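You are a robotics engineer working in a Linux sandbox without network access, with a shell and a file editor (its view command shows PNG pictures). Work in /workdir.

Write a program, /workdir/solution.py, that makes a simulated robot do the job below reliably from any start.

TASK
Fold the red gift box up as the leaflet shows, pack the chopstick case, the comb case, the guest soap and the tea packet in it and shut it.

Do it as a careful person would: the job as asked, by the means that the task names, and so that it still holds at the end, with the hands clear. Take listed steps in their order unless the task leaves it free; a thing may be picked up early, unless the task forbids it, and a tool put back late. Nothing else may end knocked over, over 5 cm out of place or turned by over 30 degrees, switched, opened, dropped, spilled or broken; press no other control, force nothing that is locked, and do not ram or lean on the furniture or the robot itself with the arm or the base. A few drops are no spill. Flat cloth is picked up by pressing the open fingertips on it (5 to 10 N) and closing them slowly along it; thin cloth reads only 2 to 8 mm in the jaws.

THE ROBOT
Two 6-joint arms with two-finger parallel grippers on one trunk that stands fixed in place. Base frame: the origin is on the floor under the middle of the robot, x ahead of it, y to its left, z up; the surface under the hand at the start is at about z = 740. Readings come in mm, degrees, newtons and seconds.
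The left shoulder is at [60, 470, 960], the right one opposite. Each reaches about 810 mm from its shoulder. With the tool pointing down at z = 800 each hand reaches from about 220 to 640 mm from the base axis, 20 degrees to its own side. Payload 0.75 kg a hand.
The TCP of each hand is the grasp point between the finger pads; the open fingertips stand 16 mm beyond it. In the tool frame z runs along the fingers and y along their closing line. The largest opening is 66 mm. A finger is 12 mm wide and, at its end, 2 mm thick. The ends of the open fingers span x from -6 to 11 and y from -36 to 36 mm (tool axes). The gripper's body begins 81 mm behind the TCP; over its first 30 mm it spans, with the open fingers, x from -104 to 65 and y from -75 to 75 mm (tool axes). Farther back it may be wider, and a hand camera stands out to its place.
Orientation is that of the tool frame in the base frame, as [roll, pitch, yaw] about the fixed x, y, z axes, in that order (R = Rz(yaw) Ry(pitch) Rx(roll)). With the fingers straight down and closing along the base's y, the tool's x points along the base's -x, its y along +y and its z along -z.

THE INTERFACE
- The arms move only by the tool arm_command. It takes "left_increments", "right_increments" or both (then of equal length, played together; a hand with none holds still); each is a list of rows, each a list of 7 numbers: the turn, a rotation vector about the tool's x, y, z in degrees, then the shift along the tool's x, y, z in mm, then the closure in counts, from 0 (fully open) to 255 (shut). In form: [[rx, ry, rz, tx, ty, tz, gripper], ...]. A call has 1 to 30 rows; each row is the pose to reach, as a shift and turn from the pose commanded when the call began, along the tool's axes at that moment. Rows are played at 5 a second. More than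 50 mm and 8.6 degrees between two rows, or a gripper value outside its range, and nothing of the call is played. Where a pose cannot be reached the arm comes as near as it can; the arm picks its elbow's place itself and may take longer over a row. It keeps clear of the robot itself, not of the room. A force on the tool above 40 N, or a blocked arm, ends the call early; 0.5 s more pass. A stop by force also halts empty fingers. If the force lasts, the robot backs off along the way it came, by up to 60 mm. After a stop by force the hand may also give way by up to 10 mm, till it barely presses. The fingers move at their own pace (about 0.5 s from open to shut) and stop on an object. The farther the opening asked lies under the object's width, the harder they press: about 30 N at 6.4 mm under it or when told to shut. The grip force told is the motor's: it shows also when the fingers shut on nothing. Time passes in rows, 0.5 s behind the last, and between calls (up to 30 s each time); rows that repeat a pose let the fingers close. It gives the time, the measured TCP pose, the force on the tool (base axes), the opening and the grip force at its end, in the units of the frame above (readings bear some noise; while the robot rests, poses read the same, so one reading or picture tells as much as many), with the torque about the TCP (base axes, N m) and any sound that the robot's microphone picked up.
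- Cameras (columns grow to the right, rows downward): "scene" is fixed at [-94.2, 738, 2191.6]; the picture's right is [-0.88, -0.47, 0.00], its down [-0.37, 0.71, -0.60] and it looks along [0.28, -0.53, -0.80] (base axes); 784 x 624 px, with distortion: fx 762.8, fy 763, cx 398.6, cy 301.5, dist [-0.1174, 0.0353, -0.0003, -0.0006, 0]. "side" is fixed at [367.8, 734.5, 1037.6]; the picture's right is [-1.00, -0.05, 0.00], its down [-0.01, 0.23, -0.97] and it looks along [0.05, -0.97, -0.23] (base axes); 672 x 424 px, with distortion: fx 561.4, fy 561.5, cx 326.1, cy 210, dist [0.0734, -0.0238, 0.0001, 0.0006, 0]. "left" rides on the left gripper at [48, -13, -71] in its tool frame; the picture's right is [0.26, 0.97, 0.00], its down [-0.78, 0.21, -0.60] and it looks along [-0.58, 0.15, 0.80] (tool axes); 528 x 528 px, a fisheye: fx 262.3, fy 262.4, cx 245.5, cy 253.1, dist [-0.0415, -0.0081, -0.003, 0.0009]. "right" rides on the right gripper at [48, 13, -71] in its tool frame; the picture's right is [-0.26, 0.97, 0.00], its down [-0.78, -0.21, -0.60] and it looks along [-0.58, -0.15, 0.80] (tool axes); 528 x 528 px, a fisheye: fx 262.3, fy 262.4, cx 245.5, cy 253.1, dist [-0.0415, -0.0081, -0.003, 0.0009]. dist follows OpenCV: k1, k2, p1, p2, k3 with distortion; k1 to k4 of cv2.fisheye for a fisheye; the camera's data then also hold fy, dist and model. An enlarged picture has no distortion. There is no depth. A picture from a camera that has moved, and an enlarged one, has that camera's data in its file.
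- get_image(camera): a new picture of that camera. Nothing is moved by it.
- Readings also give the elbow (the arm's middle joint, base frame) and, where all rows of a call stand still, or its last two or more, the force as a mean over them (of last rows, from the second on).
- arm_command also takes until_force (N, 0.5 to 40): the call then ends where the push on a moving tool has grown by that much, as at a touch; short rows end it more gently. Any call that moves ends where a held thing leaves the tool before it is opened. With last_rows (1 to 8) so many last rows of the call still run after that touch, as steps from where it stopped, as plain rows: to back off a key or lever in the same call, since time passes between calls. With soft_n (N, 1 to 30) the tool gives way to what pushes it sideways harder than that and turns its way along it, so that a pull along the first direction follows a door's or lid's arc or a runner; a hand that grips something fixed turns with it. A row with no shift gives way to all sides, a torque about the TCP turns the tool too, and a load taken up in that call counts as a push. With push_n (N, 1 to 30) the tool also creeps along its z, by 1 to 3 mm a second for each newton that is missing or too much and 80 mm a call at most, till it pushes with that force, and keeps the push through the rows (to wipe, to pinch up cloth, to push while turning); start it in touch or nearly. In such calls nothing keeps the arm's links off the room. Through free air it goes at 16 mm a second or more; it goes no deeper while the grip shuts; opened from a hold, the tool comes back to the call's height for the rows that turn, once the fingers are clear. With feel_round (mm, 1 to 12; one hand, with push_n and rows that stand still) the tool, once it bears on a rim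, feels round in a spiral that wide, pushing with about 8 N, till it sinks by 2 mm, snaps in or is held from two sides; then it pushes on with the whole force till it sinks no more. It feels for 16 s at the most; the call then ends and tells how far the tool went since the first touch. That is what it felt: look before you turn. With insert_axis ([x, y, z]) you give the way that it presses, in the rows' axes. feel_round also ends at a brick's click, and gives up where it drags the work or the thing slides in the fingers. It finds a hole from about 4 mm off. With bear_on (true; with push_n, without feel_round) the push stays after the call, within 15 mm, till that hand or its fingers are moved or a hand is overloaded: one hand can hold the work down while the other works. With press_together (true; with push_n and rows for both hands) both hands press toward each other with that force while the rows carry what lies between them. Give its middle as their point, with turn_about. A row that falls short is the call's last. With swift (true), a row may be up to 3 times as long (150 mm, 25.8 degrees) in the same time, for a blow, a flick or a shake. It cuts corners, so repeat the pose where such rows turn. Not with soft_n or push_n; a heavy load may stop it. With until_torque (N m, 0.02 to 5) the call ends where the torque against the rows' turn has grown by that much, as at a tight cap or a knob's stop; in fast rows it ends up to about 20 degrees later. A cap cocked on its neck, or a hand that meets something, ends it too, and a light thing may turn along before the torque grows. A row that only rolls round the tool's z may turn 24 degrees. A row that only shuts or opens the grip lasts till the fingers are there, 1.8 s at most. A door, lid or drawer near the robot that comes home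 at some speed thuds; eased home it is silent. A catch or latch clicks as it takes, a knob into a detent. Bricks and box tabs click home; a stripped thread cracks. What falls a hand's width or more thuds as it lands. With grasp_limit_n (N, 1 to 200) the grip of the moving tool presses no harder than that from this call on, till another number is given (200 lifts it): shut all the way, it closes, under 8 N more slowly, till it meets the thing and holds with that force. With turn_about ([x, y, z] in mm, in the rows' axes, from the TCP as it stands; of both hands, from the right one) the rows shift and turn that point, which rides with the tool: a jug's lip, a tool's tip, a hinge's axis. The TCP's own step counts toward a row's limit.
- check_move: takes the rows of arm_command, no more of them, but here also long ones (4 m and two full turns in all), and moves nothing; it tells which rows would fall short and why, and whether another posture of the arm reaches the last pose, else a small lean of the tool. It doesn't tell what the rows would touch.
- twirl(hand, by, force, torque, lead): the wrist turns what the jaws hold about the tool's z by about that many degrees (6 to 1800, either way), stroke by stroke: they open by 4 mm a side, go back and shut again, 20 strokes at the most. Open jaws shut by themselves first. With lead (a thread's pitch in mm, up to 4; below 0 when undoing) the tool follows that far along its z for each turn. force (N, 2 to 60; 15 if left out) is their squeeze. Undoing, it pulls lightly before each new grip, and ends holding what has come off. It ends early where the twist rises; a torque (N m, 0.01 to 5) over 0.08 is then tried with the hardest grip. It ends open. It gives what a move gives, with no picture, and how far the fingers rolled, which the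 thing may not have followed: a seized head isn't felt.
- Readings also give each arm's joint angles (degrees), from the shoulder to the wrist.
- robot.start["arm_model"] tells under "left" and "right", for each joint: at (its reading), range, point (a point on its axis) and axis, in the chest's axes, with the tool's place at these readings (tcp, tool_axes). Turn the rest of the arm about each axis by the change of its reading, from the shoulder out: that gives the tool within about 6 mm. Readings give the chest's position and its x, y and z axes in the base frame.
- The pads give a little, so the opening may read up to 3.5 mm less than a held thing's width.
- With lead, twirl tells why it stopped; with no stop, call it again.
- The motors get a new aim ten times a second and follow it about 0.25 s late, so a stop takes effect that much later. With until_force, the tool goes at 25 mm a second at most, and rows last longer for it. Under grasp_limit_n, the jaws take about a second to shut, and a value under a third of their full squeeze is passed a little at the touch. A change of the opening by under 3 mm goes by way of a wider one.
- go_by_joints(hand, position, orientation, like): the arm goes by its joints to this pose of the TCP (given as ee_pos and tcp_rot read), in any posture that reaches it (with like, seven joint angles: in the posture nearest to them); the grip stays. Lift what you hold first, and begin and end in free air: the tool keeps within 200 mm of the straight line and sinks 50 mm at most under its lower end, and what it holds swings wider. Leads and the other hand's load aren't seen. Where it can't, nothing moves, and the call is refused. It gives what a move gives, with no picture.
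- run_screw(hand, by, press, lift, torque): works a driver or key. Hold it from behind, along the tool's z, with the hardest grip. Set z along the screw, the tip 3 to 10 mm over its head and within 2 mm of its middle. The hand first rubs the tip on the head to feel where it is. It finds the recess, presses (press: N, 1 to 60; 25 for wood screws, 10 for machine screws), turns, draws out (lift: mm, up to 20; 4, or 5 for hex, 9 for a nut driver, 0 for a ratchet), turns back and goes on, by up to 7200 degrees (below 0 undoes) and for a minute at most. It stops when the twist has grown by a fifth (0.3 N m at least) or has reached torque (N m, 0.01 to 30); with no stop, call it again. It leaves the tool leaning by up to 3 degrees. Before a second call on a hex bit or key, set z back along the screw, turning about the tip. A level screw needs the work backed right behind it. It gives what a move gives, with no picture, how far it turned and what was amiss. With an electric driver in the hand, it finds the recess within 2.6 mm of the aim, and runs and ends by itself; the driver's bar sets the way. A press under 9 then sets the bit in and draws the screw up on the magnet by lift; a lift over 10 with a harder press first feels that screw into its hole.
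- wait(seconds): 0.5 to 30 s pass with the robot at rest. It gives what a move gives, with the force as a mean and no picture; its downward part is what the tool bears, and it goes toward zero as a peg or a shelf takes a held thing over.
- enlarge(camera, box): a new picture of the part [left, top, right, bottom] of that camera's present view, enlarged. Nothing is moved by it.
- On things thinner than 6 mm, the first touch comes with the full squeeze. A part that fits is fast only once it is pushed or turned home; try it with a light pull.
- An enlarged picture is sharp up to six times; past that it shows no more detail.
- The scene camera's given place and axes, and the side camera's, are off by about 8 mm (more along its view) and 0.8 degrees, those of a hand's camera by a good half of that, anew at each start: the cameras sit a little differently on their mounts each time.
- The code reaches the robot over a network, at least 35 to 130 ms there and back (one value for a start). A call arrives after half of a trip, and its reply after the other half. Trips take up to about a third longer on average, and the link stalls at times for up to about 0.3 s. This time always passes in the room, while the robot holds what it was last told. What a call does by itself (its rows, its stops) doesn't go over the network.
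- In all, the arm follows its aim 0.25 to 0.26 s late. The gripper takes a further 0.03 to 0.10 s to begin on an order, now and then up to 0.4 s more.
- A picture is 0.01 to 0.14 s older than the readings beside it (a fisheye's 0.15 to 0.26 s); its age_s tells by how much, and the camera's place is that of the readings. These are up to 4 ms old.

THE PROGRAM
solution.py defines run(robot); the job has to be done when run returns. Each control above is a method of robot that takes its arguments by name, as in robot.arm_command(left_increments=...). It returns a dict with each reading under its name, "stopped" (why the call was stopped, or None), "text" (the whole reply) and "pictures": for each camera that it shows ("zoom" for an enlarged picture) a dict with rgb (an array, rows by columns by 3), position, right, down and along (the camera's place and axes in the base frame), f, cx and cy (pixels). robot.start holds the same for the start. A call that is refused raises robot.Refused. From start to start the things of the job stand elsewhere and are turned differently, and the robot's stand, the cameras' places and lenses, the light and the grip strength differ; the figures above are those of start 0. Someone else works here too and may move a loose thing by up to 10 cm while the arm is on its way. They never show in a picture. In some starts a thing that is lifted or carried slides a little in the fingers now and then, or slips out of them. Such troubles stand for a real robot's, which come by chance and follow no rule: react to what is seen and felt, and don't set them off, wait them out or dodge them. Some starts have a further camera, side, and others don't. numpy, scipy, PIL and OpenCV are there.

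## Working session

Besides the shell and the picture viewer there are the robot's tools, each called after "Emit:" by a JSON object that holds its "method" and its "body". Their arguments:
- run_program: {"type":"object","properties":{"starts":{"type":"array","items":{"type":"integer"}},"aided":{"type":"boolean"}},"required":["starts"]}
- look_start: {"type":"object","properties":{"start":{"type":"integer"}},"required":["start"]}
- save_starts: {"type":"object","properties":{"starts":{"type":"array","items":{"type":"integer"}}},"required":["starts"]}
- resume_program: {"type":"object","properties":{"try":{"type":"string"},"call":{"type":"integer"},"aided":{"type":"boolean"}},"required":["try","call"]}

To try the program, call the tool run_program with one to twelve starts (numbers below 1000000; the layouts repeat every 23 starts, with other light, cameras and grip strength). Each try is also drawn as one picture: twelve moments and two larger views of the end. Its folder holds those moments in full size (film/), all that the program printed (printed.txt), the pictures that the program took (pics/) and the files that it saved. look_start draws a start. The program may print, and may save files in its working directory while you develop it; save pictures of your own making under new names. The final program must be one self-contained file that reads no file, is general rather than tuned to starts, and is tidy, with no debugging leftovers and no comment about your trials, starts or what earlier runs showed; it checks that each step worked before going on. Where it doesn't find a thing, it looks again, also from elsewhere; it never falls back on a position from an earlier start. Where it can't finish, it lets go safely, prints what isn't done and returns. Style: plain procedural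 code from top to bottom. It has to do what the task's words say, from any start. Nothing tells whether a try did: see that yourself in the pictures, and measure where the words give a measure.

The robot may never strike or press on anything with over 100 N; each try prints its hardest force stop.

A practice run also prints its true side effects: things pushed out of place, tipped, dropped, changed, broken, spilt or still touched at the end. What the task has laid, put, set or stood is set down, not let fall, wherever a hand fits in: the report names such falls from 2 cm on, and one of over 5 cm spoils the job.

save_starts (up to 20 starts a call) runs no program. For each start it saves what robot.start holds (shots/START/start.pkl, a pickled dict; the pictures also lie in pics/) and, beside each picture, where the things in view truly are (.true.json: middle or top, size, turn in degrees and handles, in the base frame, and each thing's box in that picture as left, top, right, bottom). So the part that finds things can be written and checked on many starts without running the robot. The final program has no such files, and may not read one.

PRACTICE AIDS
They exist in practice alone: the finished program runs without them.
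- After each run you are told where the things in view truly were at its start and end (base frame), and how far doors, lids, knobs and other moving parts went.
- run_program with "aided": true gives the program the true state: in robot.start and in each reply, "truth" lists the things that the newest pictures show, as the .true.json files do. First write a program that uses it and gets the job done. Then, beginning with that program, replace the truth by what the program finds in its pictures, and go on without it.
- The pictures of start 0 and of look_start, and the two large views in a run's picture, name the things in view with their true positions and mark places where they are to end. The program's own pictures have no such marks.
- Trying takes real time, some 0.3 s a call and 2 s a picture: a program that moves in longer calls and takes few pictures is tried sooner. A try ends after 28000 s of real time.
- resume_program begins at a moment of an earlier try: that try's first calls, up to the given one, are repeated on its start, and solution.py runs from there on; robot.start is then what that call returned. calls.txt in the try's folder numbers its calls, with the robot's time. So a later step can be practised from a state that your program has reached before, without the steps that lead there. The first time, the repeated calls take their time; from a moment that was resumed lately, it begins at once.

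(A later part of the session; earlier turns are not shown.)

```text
truly, parts that move: red gift box left front ear turns from 90 (shut) to 0 (open) degrees: -0 at the start, -10 to 147.2 on the way, 89.5 at the end; red gift box left outer wall turns from 90 (shut) to 0 (open) degrees: 0 at the start, -0.1 to 90.8 on the way, 89.5 at the end; red gift box left wall top turns from 90 (shut) to 0 (open) degrees: 0 at the start, -0.6 to 129.3 on the way, 91.3 at the end; red gift box left inner wall turns from 90 (shut) to 0 (open) degrees: 0 at the start, 0 to 106.7 on the way, 88.9 at the end; red gift box front wall turns from 90 (shut) to 0 (open) degrees: 0 at the start, 0 to 145.6 on the way, 85.8 at the end; red gift box left back ear turns from 90 (shut) to 0 (open) degrees: 0 at the start, -12.7 to 147 on the way, 89.5 at the end; red gift box right back ear turns from 90 (shut) to 0 (open) degrees: 0 at the start, -1.2 to 138.9 on the way, 89.5 at the end; red gift box right outer wall turns from 90 (shut) to 0 (open) degrees: 0 at the start, -0.1 to 90.1 on the way, 89.5 at the end
FAILED in pack_things 557 Failed('the left hand cannot reach [300. -36. 980.]')

start 86: the program ran to its end; ended at 1174 s after 648 calls; force stops 0; side effects: none; picture: runs/065_start86/film.png
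truly, at the start (base frame, mm): red gift box middle [377.0, -44.0, 741.0], turned -111.0 degrees; chopstick case middle [419.0, 248.0, 748.0], turned -123.0 degrees; red gift box inside top [381.0, -45.0, 742.0], turned -111.0 degrees; comb case middle [341.0, -398.0, 748.0], turned -85.0 degrees; guest soap middle [535.0, 134.0, 749.0], turned -54.0 degrees; tea packet middle [544.0, -312.0, 749.0], turned 7.0 degrees; red gift box right back ear middle [410.0, -188.0, 741.0], turned to 0.0 degrees (shut 90.0, open 0.0); red gift box right inner wall middle [309.0, -222.0, 741.0], turned to 0.0 degrees (shut 90.0, open 0.0); red gift box right wall top middle [320.0, -193.0, 741.0], turned to 0.0 degrees (shut 90.0, open 0.0); red gift box right outer wall middle [331.0, -165.0, 741.0], turned to 0.0 degrees (shut 90.0, open 0.0); red gift box right lid wing middle [495.0, -211.0, 741.0], turned to 0.0 degrees (shut 90.0, open 0.0); red gift box front wall middle [299.0, -14.0, 741.0], turned to 0.0 degrees (shut 90.0, open 0.0); red gift box right front ear middle [256.0, -129.0, 741.0], turned to -0.0 degrees (shut 90.0, open 0.0); red gift box left front ear middle [344.0, 101.0, 741.0], turned to -0.0 degrees (shut 90.0, open 0.0); red gift box back wall middle [456.0, -74.0, 741.0], turned to -0.0 degrees (shut 90.0, open 0.0); red gift box left outer wall middle [424.0, 77.0, 741.0], turned to 0.0 degrees (shut 90.0, open 0.0)
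truly, at the end (base frame, mm): red gift box middle [343.0, -32.0, 741.0], turned -90.0 degrees; chopstick case middle [330.0, -32.0, 768.0], turned 89.0 degrees; red gift box inside top [347.0, -32.0, 742.0], turned -90.0 degrees; comb case middle [342.0, -28.0, 750.0], turned 0.0 degrees; guest soap middle [342.0, 34.0, 751.0], turned -1.0 degrees; tea packet middle [338.0, -85.0, 751.0], turned 180.0 degrees; knurled post middle [325.0, 345.0, 780.0], turned 90.0 degrees; knurled post middle [415.0, 345.0, 780.0], turned 90.0 degrees; red gift box right wall top middle [342.0, -131.0, 798.0], turned to 90.8 degrees (shut 90.0, open 0.0); red gift box left wall top middle [343.0, 67.0, 798.0], turned to 90.8 degrees (shut 90.0, open 0.0); red gift box right outer wall middle [342.0, -133.0, 770.0], turned to 89.5 degrees (shut 90.0, open 0.0); red gift box left outer wall middle [343.0, 69.0, 770.0], turned to 89.5 degrees (shut 90.0, open 0.0); red gift box right lid wing middle [346.0, -124.0, 774.0], turned to 89.6 degrees (shut 90.0, open 0.0); red gift box right back ear middle [375.0, -131.0, 770.0], turned to 89.5 degrees (shut 90.0, open 0.0); red gift box right inner wall middle [342.0, -128.0, 770.0], turned to 88.7 degrees (shut 90.0, open 0.0); red gift box left lid wing middle [347.0, 60.0, 774.0], turned to 90.9 degrees (shut 90.0, open 0.0)
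truly, parts that move: red gift box right back ear turns from 90 (shut) to 0 (open) degrees: 0 at the start, -1.2 to 137.9 on the way, 89.5 at the end; red gift box right inner wall turns from 90 (shut) to 0 (open) degrees: 0 at the start, 0 to 102.5 on the way, 88.7 at the end; red gift box right wall top turns from 90 (shut) to 0 (open) degrees: 0 at the start, 0 to 128 on the way, 90.8 at the end; red gift box right outer wall turns from 90 (shut) to 0 (open) degrees: 0 at the start, -0.1 to 90.3 on the way, 89.5 at the end; red gift box right lid wing turns from 90 (shut) to 0 (open) degrees: 0 at the start, 0 to 150.5 on the way, 89.6 at the end; red gift box front wall turns from 90 (shut) to 0 (open) degrees: 0 at the start, 0 to 144.8 on the way, 85.2 at the end; red gift box right front ear turns from 90 (shut) to 0 (open) degrees: -0 at the start, -8.4 to 146.6 on the way, 89.5 at the end; red gift box left front ear turns from 90 (shut) to 0 (open) degrees: -0 at the start, -8.4 to 147.3 on the way, 89.5 at the end
DONE 1174 cpu 37

start 89: the program ran to its end; ended at 1338 s after 709 calls; force stops 0; side effects: none; picture: runs/065_start89/film.png
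truly, at the start (base frame, mm): red gift box middle [368.0, -181.0, 741.0], turned -103.0 degrees; chopstick case middle [363.0, 216.0, 748.0], turned 136.0 degrees; red gift box inside top [372.0, -182.0, 742.0], turned -103.0 degrees; comb case middle [435.0, -442.0, 748.0], turned -139.0 degrees; guest soap middle [604.0, 91.0, 749.0], turned -6.0 degrees; tea packet middle [589.0, -301.0, 751.0], turned -154.0 degrees; red gift box left inner wall middle [412.0, 4.0, 741.0], turned to -0.0 degrees (shut 90.0, open 0.0); red gift box left wall top middle [405.0, -25.0, 741.0], turned to -0.0 degrees (shut 90.0, open 0.0); red gift box left front ear middle [316.0, -42.0, 741.0], turned to -0.0 degrees (shut 90.0, open 0.0); red gift box left outer wall middle [398.0, -55.0, 741.0], turned to -0.0 degrees (shut 90.0, open 0.0); red gift box left back ear middle [477.0, -81.0, 741.0], turned to 0.0 degrees (shut 90.0, open 0.0); red gift box right back ear middle [420.0, -320.0, 741.0], turned to 0.0 degrees (shut 90.0, open 0.0); red gift box right lid wing middle [506.0, -331.0, 741.0], turned to 0.0 degrees (shut 90.0, open 0.0); red gift box front wall middle [286.0, -161.0, 741.0], turned to 0.0 degrees (shut 90.0, open 0.0); red gift box right outer wall middle [338.0, -307.0, 741.0], turned to 0.0 degrees (shut 90.0, open 0.0); red gift box right wall top middle [331.0, -337.0, 741.0], turned to -0.0 degrees (shut 90.0, open 0.0)
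truly, at the end (base frame, mm): red gift box middle [339.0, -25.0, 741.0], turned -91.0 degrees; chopstick case middle [331.0, -26.0, 768.0], turned -90.0 degrees; red gift box inside top [343.0, -25.0, 742.0], turned -91.0 degrees; comb case middle [338.0, -25.0, 750.0], turned -1.0 degrees; guest soap middle [341.0, 26.0, 751.0], turned -1.0 degrees; tea packet middle [334.0, -79.0, 751.0], turned 179.0 degrees; knurled post middle [325.0, 345.0, 780.0], turned 90.0 degrees; knurled post middle [415.0, 345.0, 780.0], turned 90.0 degrees; red gift box left wall top middle [340.0, 73.0, 798.0], turned to 92.5 degrees (shut 90.0, open 0.0); red gift box right wall top middle [337.0, -124.0, 798.0], turned to 92.4 degrees (shut 90.0, open 0.0); red gift box left outer wall middle [340.0, 76.0, 770.0], turned to 89.5 degrees (shut 90.0, open 0.0); red gift box left lid wing middle [343.0, 68.0, 775.0], turned to 88.1 degrees (shut 90.0, open 0.0); red gift box right outer wall middle [337.0, -126.0, 770.0], turned to 89.5 degrees (shut 90.0, open 0.0); red gift box left back ear middle [373.0, 73.0, 769.0], turned to 89.5 degrees (shut 90.0, open 0.0); red gift box left inner wall middle [340.0, 71.0, 770.0], turned to 87.6 degrees (shut 90.0, open 0.0); red gift box right back ear middle [370.0, -124.0, 769.0], turned to 89.5 degrees (shut 90.0, open 0.0)
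truly, parts that move: red gift box left inner wall turns from 90 (shut) to 0 (open) degrees: -0 at the start, -0 to 103.8 on the way, 87.6 at the end; red gift box left wall top turns from 90 (shut) to 0 (open) degrees: -0 at the start, -1.4 to 128.3 on the way, 92.5 at the end; red gift box left front ear turns from 90 (shut) to 0 (open) degrees: -0 at the start, -4.4 to 147.1 on the way, 89.5 at the end; red gift box left outer wall turns from 90 (shut) to 0 (open) degrees: -0 at the start, -0.1 to 91.4 on the way, 89.5 at the end; red gift box left back ear turns from 90 (shut) to 0 (open) degrees: 0 at the start, -12.2 to 151.3 on the way, 89.5 at the end; red gift box right back ear turns from 90 (shut) to 0 (open) degrees: 0 at the start, -1.2 to 150.9 on the way, 89.5 at the end; red gift box right lid wing turns from 90 (shut) to 0 (open) degrees: 0 at the start, 0 to 147 on the way, 88.7 at the end; red gift box front wall turns from 90 (shut) to 0 (open) degrees: 0 at the start, 0 to 141.5 on the way, 84.6 at the end
DONE 1337 cpu 39

start 90: the program ran to its end; ended at 1146 s after 643 calls; force stops 0; side effects: none; picture: runs/065_start90/film.png
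truly, at the start (base frame, mm): red gift box middle [362.0, -182.0, 741.0], turned -57.0 degrees; chopstick case middle [386.0, 152.0, 748.0], turned 177.0 degrees; red gift box inside top [366.0, -180.0, 742.0], turned -57.0 degrees; comb case middle [308.0, -419.0, 748.0], turned -32.0 degrees; guest soap middle [333.0, 262.0, 749.0], turned -5.0 degrees; tea packet middle [590.0, -396.0, 749.0], turned 65.0 degrees; red gift box left inner wall middle [257.0, -23.0, 741.0], turned to 0.0 degrees (shut 90.0, open 0.0); red gift box left wall top middle [274.0, -49.0, 741.0], turned to 0.0 degrees (shut 90.0, open 0.0); red gift box left outer wall middle [291.0, -74.0, 741.0], turned to 0.0 degrees (shut 90.0, open 0.0); red gift box left back ear middle [364.0, -34.0, 741.0], turned to 0.0 degrees (shut 90.0, open 0.0); red gift box left front ear middle [225.0, -126.0, 741.0], turned to -0.0 degrees (shut 90.0, open 0.0); red gift box right front ear middle [361.0, -331.0, 741.0], turned to -0.0 degrees (shut 90.0, open 0.0); red gift box right outer wall middle [434.0, -291.0, 741.0], turned to 0.0 degrees (shut 90.0, open 0.0); red gift box front wall middle [292.0, -229.0, 741.0], turned to 0.0 degrees (shut 90.0, open 0.0); red gift box left lid wing middle [441.0, 6.0, 741.0], turned to 0.0 degrees (shut 90.0, open 0.0); red gift box right wall top middle [451.0, -316.0, 741.0], turned to 0.0 degrees (shut 90.0, open 0.0)
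truly, at the end (base frame, mm): red gift box middle [339.0, -35.0, 741.0], turned -90.0 degrees; chopstick case middle [328.0, -33.0, 768.0], turned -90.0 degrees; red gift box inside top [343.0, -35.0, 742.0], turned -90.0 degrees; comb case middle [348.0, -31.0, 750.0], turned 0.0 degrees; guest soap middle [341.0, 25.0, 751.0], turned 0.0 degrees; tea packet middle [343.0, -87.0, 751.0], turned 0.0 degrees; knurled post middle [325.0, 345.0, 780.0], turned 90.0 degrees; knurled post middle [415.0, 345.0, 780.0], turned 90.0 degrees; red gift box right wall top middle [339.0, -134.0, 798.0], turned to 90.8 degrees (shut 90.0, open 0.0); red gift box left wall top middle [339.0, 64.0, 798.0], turned to 91.0 degrees (shut 90.0, open 0.0); red gift box right outer wall middle [339.0, -136.0, 770.0], turned to 89.5 degrees (shut 90.0, open 0.0); red gift box left outer wall middle [339.0, 66.0, 770.0], turned to 89.5 degrees (shut 90.0, open 0.0); red gift box right lid wing middle [343.0, -128.0, 775.0], turned to 88.7 degrees (shut 90.0, open 0.0); red gift box right back ear middle [372.0, -133.0, 769.0], turned to 89.5 degrees (shut 90.0, open 0.0); red gift box left lid wing middle [342.0, 57.0, 775.0], turned to 92.3 degrees (shut 90.0, open 0.0); red gift box left back ear middle [372.0, 64.0, 769.0], turned to 89.5 degrees (shut 90.0, open 0.0)
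truly, parts that move: red gift box left inner wall turns from 90 (shut) to 0 (open) degrees: 0 at the start, 0 to 107.9 on the way, 89 at the end; red gift box left wall top turns from 90 (shut) to 0 (open) degrees: 0 at the start, -1.2 to 124.2 on the way, 91 at the end; red gift box left outer wall turns from 90 (shut) to 0 (open) degrees: 0 at the start, -0.1 to 90.3 on the way, 89.5 at the end; red gift box left back ear turns from 90 (shut) to 0 (open) degrees: 0 at the start, -11.9 to 148.2 on the way, 89.5 at the end; red gift box left front ear turns from 90 (shut) to 0 (open) degrees: -0 at the start, -8 to 144.6 on the way, 89.5 at the end; red gift box right front ear turns from 90 (shut) to 0 (open) degrees: -0 at the start, -8 to 148.7 on the way, 89.5 at the end; red gift box right outer wall turns from 90 (shut) to 0 (open) degrees: 0 at the start, -0.1 to 90 on the way, 89.5 at the end; red gift box front wall turns from 90 (shut) to 0 (open) degrees: 0 at the start, 0 to 144.6 on the way, 85.7 at the end
DONE 1146 cpu 34

start 82: the program ran to its end; ended at 1360 s after 725 calls; force stops 0; side effects: none; picture: runs/065_start82/film.png
truly, at the start (base frame, mm): red gift box middle [344.0, -84.0, 741.0], turned -98.0 degrees; chopstick case middle [555.0, 127.0, 748.0], turned -126.0 degrees; red gift box inside top [348.0, -85.0, 742.0], turned -98.0 degrees; comb case middle [496.0, -406.0, 748.0], turned 89.0 degrees; guest soap middle [390.0, 191.0, 749.0], turned -110.0 degrees; tea packet middle [288.0, -428.0, 749.0], turned 141.0 degrees; red gift box left outer wall middle [362.0, 44.0, 741.0], turned to 0.0 degrees (shut 90.0, open 0.0); red gift box left wall top middle [366.0, 74.0, 741.0], turned to 0.0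 degrees (shut 90.0, open 0.0); red gift box left front ear middle [279.0, 49.0, 741.0], turned to -0.0 degrees (shut 90.0, open 0.0); red gift box left inner wall middle [371.0, 104.0, 741.0], turned to 0.0 degrees (shut 90.0, open 0.0); red gift box left back ear middle [443.0, 25.0, 741.0], turned to 0.0 degrees (shut 90.0, open 0.0); red gift box front wall middle [260.0, -72.0, 741.0], turned to 0.0 degrees (shut 90.0, open 0.0); red gift box back wall middle [427.0, -97.0, 741.0], turned to -0.0 degrees (shut 90.0, open 0.0); red gift box left lid wing middle [528.0, 4.0, 741.0], turned to 0.0 degrees (shut 90.0, open 0.0); red gift box lid middle [510.0, -108.0, 741.0], turned to -0.0 degrees (shut 90.0, open 0.0); red gift box right outer wall middle [325.0, -213.0, 741.0], turned to 0.0 degrees (shut 90.0, open 0.0)
truly, at the end (base frame, mm): red gift box middle [233.0, -51.0, 741.0], turned -90.0 degrees; chopstick case middle [234.0, -52.0, 768.0], turned -91.0 degrees; red gift box inside top [237.0, -51.0, 742.0], turned -90.0 degrees; comb case middle [243.0, -51.0, 750.0], turned -179.0 degrees; guest soap middle [245.0, 6.0, 751.0], turned -1.0 degrees; tea packet middle [241.0, -104.0, 751.0], turned 2.0 degrees; red gift box right lid wing middle [238.0, -144.0, 833.0], turned to 87.7 degrees (shut 90.0, open 0.0); red gift box left lid wing middle [238.0, 40.0, 833.0], turned to 95.0 degrees (shut 90.0, open 0.0); red gift box right wall top middle [233.0, -150.0, 798.0], turned to 90.9 degrees (shut 90.0, open 0.0); red gift box left wall top middle [233.0, 48.0, 798.0], turned to 93.0 degrees (shut 90.0, open 0.0); red gift box right outer wall middle [233.0, -152.0, 770.0], turned to 89.5 degrees (shut 90.0, open 0.0); red gift box right inner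 wall middle [233.0, -147.0, 770.0], turned to 88.4 degrees (shut 90.0, open 0.0); red gift box right back ear middle [263.0, -149.0, 767.0], turned to 89.5 degrees (shut 90.0, open 0.0); red gift box right front ear middle [201.0, -149.0, 769.0], turned to 89.5 degrees (shut 90.0, open 0.0); knurled post middle [325.0, 345.0, 780.0], turned 90.0 degrees; red gift box tuck flap middle [200.0, -51.0, 883.0], turned to 67.0 degrees (shut 90.0, open 0.0)
truly, parts that move: red gift box left outer wall turns from 90 (shut) to 0 (open) degrees: 0 at the start, -0.1 to 90.8 on the way, 89.5 at the end; red gift box left wall top turns from 90 (shut) to 0 (open) degrees: 0 at the start, -0.8 to 123.3 on the way, 93 at the end; red gift box left front ear turns from 90 (shut) to 0 (open) degrees: -0 at the start, -8.8 to 146 on the way, 89.5 at the end; red gift box left inner wall turns from 90 (shut) to 0 (open) degrees: 0 at the start, 0 to 105.5 on the way, 86.3 at the end; red gift box left back ear turns from 90 (shut) to 0 (open) degrees: 0 at the start, -12.2 to 149.5 on the way, 89.5 at the end; red gift box front wall turns from 90 (shut) to 0 (open) degrees: 0 at the start, 0 to 145 on the way, 88.5 at the end; red gift box back wall turns from 90 (shut) to 0 (open) degrees: -0 at the start, -0.7 to 91.4 on the way, 91.3 at the end; red gift box left lid wing turns from 90 (shut) to 0 (open) degrees: 0 at the start, -13.7 to 159.6 on the way, 95 at the end
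FAILED in close_box 721 Failed('could not shut the lid')

start 92: the program ran to its end; ended at 1198 s after 650 calls; force stops 0; side effects: none; picture: runs/065_start92/film.png
truly, at the start (base frame, mm): red gift box middle [388.0, -198.0, 741.0], turned -109.0 degrees; chopstick case middle [323.0, 181.0, 748.0], turned -43.0 degrees; red gift box inside top [392.0, -199.0, 742.0], turned -109.0 degrees; comb case middle [441.0, -465.0, 748.0], turned -15.0 degrees; guest soap middle [525.0, 72.0, 749.0], turned 24.0 degrees; tea packet middle [553.0, -480.0, 749.0], turned -177.0 degrees; red gift box left front ear middle [350.0, -55.0, 741.0], turned to -0.0 degrees (shut 90.0, open 0.0); red gift box right wall top middle [336.0, -349.0, 741.0], turned to 0.0 degrees (shut 90.0, open 0.0); red gift box right outer wall middle [346.0, -320.0, 741.0], turned to 0.0 degrees (shut 90.0, open 0.0); red gift box right front ear middle [270.0, -287.0, 741.0], turned to -0.0 degrees (shut 90.0, open 0.0); red gift box right inner wall middle [326.0, -378.0, 741.0], turned to 0.0 degrees (shut 90.0, open 0.0); red gift box left wall top middle [440.0, -46.0, 741.0], turned to 0.0 degrees (shut 90.0, open 0.0); red gift box left outer wall middle [430.0, -75.0, 741.0], turned to 0.0 degrees (shut 90.0, open 0.0); red gift box left inner wall middle [450.0, -18.0, 741.0], turned to 0.0 degrees (shut 90.0, open 0.0); red gift box front wall middle [308.0, -170.0, 741.0], turned to 0.0 degrees (shut 90.0, open 0.0); red gift box right back ear middle [427.0, -341.0, 741.0], turned to 0.0 degrees (shut 90.0, open 0.0)
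truly, at the end (base frame, mm): red gift box middle [342.0, -21.0, 741.0], turned -90.0 degrees; chopstick case middle [328.0, -19.0, 768.0], turned 90.0 degrees; red gift box inside top [346.0, -21.0, 742.0], turned -90.0 degrees; comb case middle [346.0, -22.0, 750.0], turned 1.0 degrees; guest soap middle [342.0, 30.0, 751.0], turned 0.0 degrees; tea packet middle [337.0, -75.0, 751.0], turned -180.0 degrees; knurled post middle [325.0, 295.0, 780.0], turned 90.0 degrees; knurled post middle [415.0, 295.0, 780.0], turned 90.0 degrees; red gift box right wall top middle [341.0, -120.0, 798.0], turned to 90.6 degrees (shut 90.0, open 0.0); red gift box left wall top middle [342.0, 78.0, 798.0], turned to 92.4 degrees (shut 90.0, open 0.0); offer board middle [542.0, 310.0, 815.0], turned -90.0 degrees; red gift box right outer wall middle [341.0, -122.0, 770.0], turned to 89.5 degrees (shut 90.0, open 0.0); red gift box left outer wall middle [342.0, 80.0, 770.0], turned to 89.5 degrees (shut 90.0, open 0.0); red gift box right lid wing middle [343.0, -114.0, 775.0], turned to 88.7 degrees (shut 90.0, open 0.0); red gift box left lid wing middle [343.0, 72.0, 775.0], turned to 88.1 degrees (shut 90.0, open 0.0); red gift box right back ear middle [373.0, -119.0, 768.0], turned to 89.5 degrees (shut 90.0, open 0.0)
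truly, parts that move: red gift box left front ear turns from 90 (shut) to 0 (open) degrees: -0 at the start, -6.4 to 146.4 on the way, 89.5 at the end; red gift box right wall top turns from 90 (shut) to 0 (open) degrees: 0 at the start, 0 to 124.3 on the way, 90.6 at the end; red gift box right outer wall turns from 90 (shut) to 0 (open) degrees: 0 at the start, 0 to 90.1 on the way, 89.5 at the end; red gift box right front ear turns from 90 (shut) to 0 (open) degrees: -0 at the start, -6.4 to 146 on the way, 89.5 at the end; red gift box right inner wall turns from 90 (shut) to 0 (open) degrees: 0 at the start, 0 to 91.5 on the way, 88.9 at the end; red gift box left wall top turns from 90 (shut) to 0 (open) degrees: 0 at the start, -1.4 to 129.4 on the way, 92.4 at the end; red gift box left outer wall turns from 90 (shut) to 0 (open) degrees: 0 at the start, -0.1 to 91 on the way, 89.5 at the end; red gift box left inner wall turns from 90 (shut) to 0 (open) degrees: 0 at the start, 0 to 106 on the way, 87.7 at the end
DONE 1198 cpu 34

start 93: the program ran to its end; ended at 918 s after 508 calls; force stops 0; side effects: gift box left side is still touched; gift box left inner is still touched; picture: runs/065_start93/film.png
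truly, at the start (base frame, mm): red gift box middle [371.0, -160.0, 741.0], turned -95.0 degrees; chopstick case middle [406.0, 178.0, 748.0], turned -20.0 degrees; red gift box inside top [375.0, -160.0, 742.0], turned -95.0 degrees; comb case middle [572.0, -459.0, 748.0], turned -76.0 degrees; guest soap middle [341.0, 293.0, 749.0], turned 175.0 degrees; tea packet middle [559.0, -361.0, 749.0], turned 176.0 degrees; red gift box left inner wall middle [388.0, 30.0, 741.0], turned to 0.0 degrees (shut 90.0, open 0.0); red gift box left wall top middle [385.0, 0.0, 741.0], turned to 0.0 degrees (shut 90.0, open 0.0); red gift box left outer wall middle [382.0, -31.0, 741.0], turned to 0.0 degrees (shut 90.0, open 0.0); red gift box left front ear middle [299.0, -30.0, 741.0], turned to -0.0 degrees (shut 90.0, open 0.0); red gift box left back ear middle [464.0, -45.0, 741.0], turned to 0.0 degrees (shut 90.0, open 0.0); red gift box front wall middle [287.0, -153.0, 741.0], turned to 0.0 degrees (shut 90.0, open 0.0); red gift box right inner wall middle [355.0, -350.0, 741.0], turned to 0.0 degrees (shut 90.0, open 0.0); red gift box right wall top middle [358.0, -320.0, 741.0], turned to 0.0 degrees (shut 90.0, open 0.0); red gift box right back ear middle [443.0, -290.0, 741.0], turned to 0.0 degrees (shut 90.0, open 0.0); red gift box left lid wing middle [550.0, -61.0, 741.0], turned to 0.0 degrees (shut 90.0, open 0.0)
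truly, at the end (base frame, mm): red gift box middle [410.0, 36.0, 742.0], turned -91.0 degrees; chopstick case middle [302.0, 195.0, 748.0], turned 30.0 degrees; red gift box inside top [414.0, 35.0, 743.0], turned -91.0 degrees; comb case middle [572.0, -459.0, 748.0], turned -76.0 degrees; guest soap middle [341.0, 293.0, 749.0], turned 175.0 degrees; tea packet middle [559.0, -361.0, 749.0], turned 176.0 degrees; red gift box left outer wall middle [412.0, 137.0, 770.0], turned to 89.6 degrees (shut 90.0, open 0.0); red gift box left inner wall middle [412.0, 132.0, 769.0], turned to 83.6 degrees (shut 90.0, open 0.0); red gift box left front ear middle [381.0, 135.0, 767.0], turned to 89.5 degrees (shut 90.0, open 0.0); red gift box left wall top middle [412.0, 135.0, 798.0], turned to 96.9 degrees (shut 90.0, open 0.0); red gift box left back ear middle [443.0, 134.0, 767.0], turned to 89.5 degrees (shut 90.0, open 0.0); red gift box front wall middle [354.0, 37.0, 770.0], turned to 91.2 degrees (shut 90.0, open 0.0); red gift box left lid wing middle [466.0, 149.0, 854.0], turned to 0.7 degrees (shut 90.0, open 0.0); red gift box back wall middle [465.0, 35.0, 771.0], turned to 91.2 degrees (shut 90.0, open 0.0); red gift box lid middle [463.0, 36.0, 854.0], turned to 0.0 degrees (shut 90.0, open 0.0); red gift box right front ear middle [376.0, -62.0, 770.0], turned to 88.4 degrees (shut 90.0, open 0.0)
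truly, parts that move: red gift box left inner wall turns from 90 (shut) to 0 (open) degrees: 0 at the start, 0 to 90.7 on the way, 83.6 at the end; red gift box left wall top turns from 90 (shut) to 0 (open) degrees: 0 at the start, -1.2 to 125 on the way, 96.9 at the end; red gift box left outer wall turns from 90 (shut) to 0 (open) degrees: 0 at the start, -0.1 to 90.4 on the way, 89.6 at the end; red gift box left front ear turns from 90 (shut) to 0 (open) degrees: -0 at the start, -6.4 to 145.7 on the way, 89.5 at the end; red gift box left back ear turns from 90 (shut) to 0 (open) degrees: 0 at the start, -11.9 to 144.2 on the way, 89.5 at the end; red gift box front wall turns from 90 (shut) to 0 (open) degrees: 0 at the start, 0 to 143.6 on the way, 91.2 at the end; red gift box right inner wall turns from 90 (shut) to 0 (open) degrees: 0 at the start, 0 to 132.2 on the way, 79.8 at the end; red gift box right wall top turns from 90 (shut) to 0 (open) degrees: 0 at the start, -17.4 to 124.4 on the way, 18.9 at the end
FAILED in lock_right_side 504 Failed('the right side wall does not click home')

start 94: the program ran to its end; ended at 1216 s after 691 calls; force stops 0; side effects: none; picture: runs/065_start94/film.png
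truly, at the start (base frame, mm): red gift box middle [402.0, -102.0, 741.0], turned -127.0 degrees; chopstick case middle [324.0, 193.0, 748.0], turned 54.0 degrees; red gift box inside top [405.0, -105.0, 742.0], turned -127.0 degrees; comb case middle [300.0, -528.0, 748.0], turned -64.0 degrees; guest soap middle [502.0, 108.0, 751.0], turned 73.0 degrees; tea packet middle [413.0, -440.0, 749.0], turned -32.0 degrees; red gift box front wall middle [335.0, -52.0, 741.0], turned to 0.0 degrees (shut 90.0, open 0.0); red gift box left front ear middle [410.0, 46.0, 741.0], turned to -0.0 degrees (shut 90.0, open 0.0); red gift box right front ear middle [262.0, -151.0, 741.0], turned to 0.0 degrees (shut 90.0, open 0.0); red gift box left outer wall middle [480.0, 1.0, 741.0], turned to -0.0 degrees (shut 90.0, open 0.0); red gift box right outer wall middle [324.0, -206.0, 741.0], turned to -0.0 degrees (shut 90.0, open 0.0); red gift box left wall top middle [499.0, 26.0, 741.0], turned to -0.0 degrees (shut 90.0, open 0.0); red gift box right wall top middle [306.0, -230.0, 741.0], turned to -0.0 degrees (shut 90.0, open 0.0); red gift box left inner wall middle [517.0, 50.0, 741.0], turned to -0.0 degrees (shut 90.0, open 0.0); red gift box back wall middle [470.0, -153.0, 741.0], turned to -0.0 degrees (shut 90.0, open 0.0); red gift box right inner wall middle [287.0, -255.0, 741.0], turned to -0.0 degrees (shut 90.0, open 0.0)
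truly, at the end (base frame, mm): red gift box middle [337.0, -32.0, 741.0], turned -91.0 degrees; chopstick case middle [327.0, -31.0, 768.0], turned 89.0 degrees; red gift box inside top [341.0, -32.0, 742.0], turned -91.0 degrees; comb case middle [335.0, -33.0, 750.0], turned 0.0 degrees; guest soap middle [340.0, 23.0, 751.0], turned -1.0 degrees; tea packet middle [338.0, -87.0, 751.0], turned 0.0 degrees; knurled post middle [325.0, 295.0, 780.0], turned 90.0 degrees; knurled post middle [415.0, 295.0, 780.0], turned 90.0 degrees; red gift box right wall top middle [335.0, -131.0, 798.0], turned to 89.9 degrees (shut 90.0, open 0.0); red gift box left wall top middle [340.0, 67.0, 798.0], turned to 92.3 degrees (shut 90.0, open 0.0); offer board middle [542.0, 310.0, 815.0], turned -90.0 degrees; red gift box right outer wall middle [335.0, -133.0, 770.0], turned to 89.5 degrees (shut 90.0, open 0.0); red gift box left outer wall middle [340.0, 69.0, 770.0], turned to 89.5 degrees (shut 90.0, open 0.0); red gift box right lid wing middle [338.0, -124.0, 775.0], turned to 89.5 degrees (shut 90.0, open 0.0); red gift box right back ear middle [368.0, -131.0, 769.0], turned to 89.5 degrees (shut 90.0, open 0.0); red gift box left lid wing middle [342.0, 61.0, 775.0], turned to 88.1 degrees (shut 90.0, open 0.0)
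truly, parts that move: red gift box front wall turns from 90 (shut) to 0 (open) degrees: 0 at the start, -0.1 to 145.2 on the way, 85.9 at the end; red gift box left front ear turns from 90 (shut) to 0 (open) degrees: -0 at the start, -9.2 to 145.1 on the way, 89.5 at the end; red gift box right front ear turns from 90 (shut) to 0 (open) degrees: 0 at the start, -9.2 to 151.6 on the way, 89.5 at the end; red gift box left outer wall turns from 90 (shut) to 0 (open) degrees: -0 at the start, -0.1 to 90.7 on the way, 89.5 at the end; red gift box right outer wall turns from 90 (shut) to 0 (open) degrees: -0 at the start, -0.1 to 90.2 on the way, 89.5 at the end; red gift box left wall top turns from 90 (shut) to 0 (open) degrees: -0 at the start, -1.2 to 126.1 on the way, 92.3 at the end; red gift box right wall top turns from 90 (shut) to 0 (open) degrees: -0 at the start, -0 to 128.1 on the way, 89.9 at the end; red gift box left inner wall turns from 90 (shut) to 0 (open) degrees: -0 at the start, -0 to 104.1 on the way, 87.7 at the end
DONE 1216 cpu 38

start 95: the program ran to its end; ended at 1216 s after 663 calls; force stops 0; side effects: none; picture: runs/065_start95/film.png
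truly, at the start (base frame, mm): red gift box middle [354.0, -122.0, 741.0], turned -61.0 degrees; chopstick case middle [342.0, 250.0, 748.0], turned -51.0 degrees; red gift box inside top [357.0, -120.0, 742.0], turned -61.0 degrees; comb case middle [422.0, -419.0, 748.0], turned 14.0 degrees; guest soap middle [521.0, 156.0, 749.0], turned 93.0 degrees; tea packet middle [587.0, -398.0, 749.0], turned -158.0 degrees; red gift box right front ear middle [342.0, -270.0, 741.0], turned to -0.0 degrees (shut 90.0, open 0.0); red gift box right outer wall middle [417.0, -235.0, 741.0], turned to 0.0 degrees (shut 90.0, open 0.0); red gift box right wall top middle [432.0, -262.0, 741.0], turned to 0.0 degrees (shut 90.0, open 0.0); red gift box right inner wall middle [447.0, -288.0, 741.0], turned to 0.0 degrees (shut 90.0, open 0.0); red gift box left wall top middle [275.0, 18.0, 741.0], turned to 0.0 degrees (shut 90.0, open 0.0); red gift box left inner wall middle [260.0, 44.0, 741.0], turned to 0.0 degrees (shut 90.0, open 0.0); red gift box left outer wall middle [290.0, -9.0, 741.0], turned to 0.0 degrees (shut 90.0, open 0.0); red gift box left back ear middle [366.0, 26.0, 741.0], turned to 0.0 degrees (shut 90.0, open 0.0); red gift box front wall middle [280.0, -163.0, 741.0], turned to 0.0 degrees (shut 90.0, open 0.0); red gift box left front ear middle [221.0, -55.0, 741.0], turned to -0.0 degrees (shut 90.0, open 0.0)
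truly, at the end (base frame, mm): red gift box middle [349.0, -21.0, 741.0], turned -90.0 degrees; chopstick case middle [336.0, -20.0, 768.0], turned 90.0 degrees; red gift box inside top [353.0, -21.0, 742.0], turned -90.0 degrees; comb case middle [349.0, -22.0, 750.0], turned -179.0 degrees; guest soap middle [346.0, 31.0, 751.0], turned 0.0 degrees; tea packet middle [346.0, -76.0, 751.0], turned 2.0 degrees; knurled post middle [325.0, 345.0, 780.0], turned 90.0 degrees; knurled post middle [415.0, 345.0, 780.0], turned 90.0 degrees; red gift box left wall top middle [348.0, 77.0, 798.0], turned to 91.9 degrees (shut 90.0, open 0.0); red gift box right wall top middle [349.0, -120.0, 798.0], turned to 90.0 degrees (shut 90.0, open 0.0); offer board middle [542.0, 360.0, 815.0], turned -90.0 degrees; red gift box left outer wall middle [348.0, 80.0, 770.0], turned to 89.5 degrees (shut 90.0, open 0.0); red gift box right outer wall middle [349.0, -123.0, 770.0], turned to 89.5 degrees (shut 90.0, open 0.0); red gift box left lid wing middle [351.0, 70.0, 775.0], turned to 91.5 degrees (shut 90.0, open 0.0); red gift box right lid wing middle [351.0, -115.0, 775.0], turned to 88.6 degrees (shut 90.0, open 0.0); red gift box left back ear middle [381.0, 77.0, 769.0], turned to 89.5 degrees (shut 90.0, open 0.0)
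truly, parts that move: red gift box right front ear turns from 90 (shut) to 0 (open) degrees: -0 at the start, -9.1 to 150.3 on the way, 89.5 at the end; red gift box right outer wall turns from 90 (shut) to 0 (open) degrees: 0 at the start, 0 to 90.3 on the way, 89.5 at the end; red gift box right wall top turns from 90 (shut) to 0 (open) degrees: 0 at the start, 0 to 126.1 on the way, 90 at the end; red gift box right inner wall turns from 90 (shut) to 0 (open) degrees: 0 at the start, 0 to 107.6 on the way, 89.6 at the end; red gift box left wall top turns from 90 (shut) to 0 (open) degrees: 0 at the start, -0.7 to 126 on the way, 91.9 at the end; red gift box left inner wall turns from 90 (shut) to 0 (open) degrees: 0 at the start, 0 to 106.6 on the way, 88.1 at the end; red gift box left outer wall turns from 90 (shut) to 0 (open) degrees: 0 at the start, -0.1 to 90.6 on the way, 89.5 at the end; red gift box left back ear turns from 90 (shut) to 0 (open) degrees: 0 at the start, -9.8 to 150.7 on the way, 89.5 at the end
DONE 1216 cpu 37

start 97: the program ran to its end; ended at 1157 s after 648 calls; force stops 0; side effects: none; picture: runs/065_start97/film.png
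truly, at the start (base frame, mm): red gift box middle [363.0, -113.0, 741.0], turned -100.0 degrees; chopstick case middle [397.0, 193.0, 748.0], turned -157.0 degrees; red gift box inside top [367.0, -114.0, 742.0], turned -100.0 degrees; comb case middle [296.0, -409.0, 748.0], turned 105.0 degrees; guest soap middle [406.0, 285.0, 749.0], turned -149.0 degrees; tea packet middle [441.0, -380.0, 749.0], turned 24.0 degrees; red gift box right wall top middle [336.0, -271.0, 741.0], turned to 0.0 degrees (shut 90.0, open 0.0); red gift box right outer wall middle [341.0, -241.0, 741.0], turned to 0.0 degrees (shut 90.0, open 0.0); red gift box right inner wall middle [331.0, -301.0, 741.0], turned to 0.0 degrees (shut 90.0, open 0.0); red gift box right back ear middle [424.0, -248.0, 741.0], turned to 0.0 degrees (shut 90.0, open 0.0); red gift box right front ear middle [261.0, -220.0, 741.0], turned to -0.0 degrees (shut 90.0, open 0.0); red gift box right lid wing middle [511.0, -254.0, 741.0], turned to 0.0 degrees (shut 90.0, open 0.0); red gift box back wall middle [446.0, -127.0, 741.0], turned to -0.0 degrees (shut 90.0, open 0.0); red gift box left inner wall middle [395.0, 75.0, 741.0], turned to 0.0 degrees (shut 90.0, open 0.0); red gift box left wall top middle [390.0, 45.0, 741.0], turned to 0.0 degrees (shut 90.0, open 0.0); red gift box left front ear middle [302.0, 22.0, 741.0], turned to -0.0 degrees (shut 90.0, open 0.0)
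truly, at the end (base frame, mm): red gift box middle [335.0, -33.0, 741.0], turned -90.0 degrees; chopstick case middle [323.0, -33.0, 768.0], turned -90.0 degrees; red gift box inside top [339.0, -33.0, 742.0], turned -90.0 degrees; comb case middle [337.0, -30.0, 750.0], turned -179.0 degrees; guest soap middle [334.0, 25.0, 751.0], turned 179.0 degrees; knurled post middle [325.0, 345.0, 780.0], turned 90.0 degrees; knurled post middle [415.0, 345.0, 780.0], turned 90.0 degrees; red gift box left wall top middle [335.0, 66.0, 798.0], turned to 93.1 degrees (shut 90.0, open 0.0); red gift box right wall top middle [334.0, -132.0, 798.0], turned to 89.8 degrees (shut 90.0, open 0.0); red gift box left outer wall middle [335.0, 68.0, 770.0], turned to 89.5 degrees (shut 90.0, open 0.0); red gift box left lid wing middle [339.0, 60.0, 775.0], turned to 88.3 degrees (shut 90.0, open 0.0); red gift box right outer wall middle [334.0, -134.0, 770.0], turned to 89.5 degrees (shut 90.0, open 0.0); red gift box left back ear middle [369.0, 66.0, 769.0], turned to 89.5 degrees (shut 90.0, open 0.0); red gift box left inner wall middle [335.0, 64.0, 770.0], turned to 87.0 degrees (shut 90.0, open 0.0); red gift box right lid wing middle [338.0, -126.0, 775.0], turned to 88.6 degrees (shut 90.0, open 0.0); red gift box right back ear middle [367.0, -132.0, 769.0], turned to 89.5 degrees (shut 90.0, open 0.0)
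truly, parts that move: red gift box right wall top turns from 90 (shut) to 0 (open) degrees: 0 at the start, 0 to 126.5 on the way, 89.8 at the end; red gift box right outer wall turns from 90 (shut) to 0 (open) degrees: 0 at the start, 0 to 90.2 on the way, 89.5 at the end; red gift box right inner wall turns from 90 (shut) to 0 (open) degrees: 0 at the start, 0 to 106 on the way, 89.8 at the end; red gift box right back ear turns from 90 (shut) to 0 (open) degrees: 0 at the start, -1.2 to 144.6 on the way, 89.5 at the end; red gift box right front ear turns from 90 (shut) to 0 (open) degrees: -0 at the start, -11.2 to 149.9 on the way, 89.5 at the end; red gift box right lid wing turns from 90 (shut) to 0 (open) degrees: 0 at the start, 0 to 146 on the way, 88.6 at the end; red gift box back wall turns from 90 (shut) to 0 (open) degrees: -0 at the start, -0.8 to 86.4 on the way, 86.4 at the end; red gift box left inner wall turns from 90 (shut) to 0 (open) degrees: 0 at the start, 0 to 107.1 on the way, 87 at the end
DONE 1156 cpu 32
```

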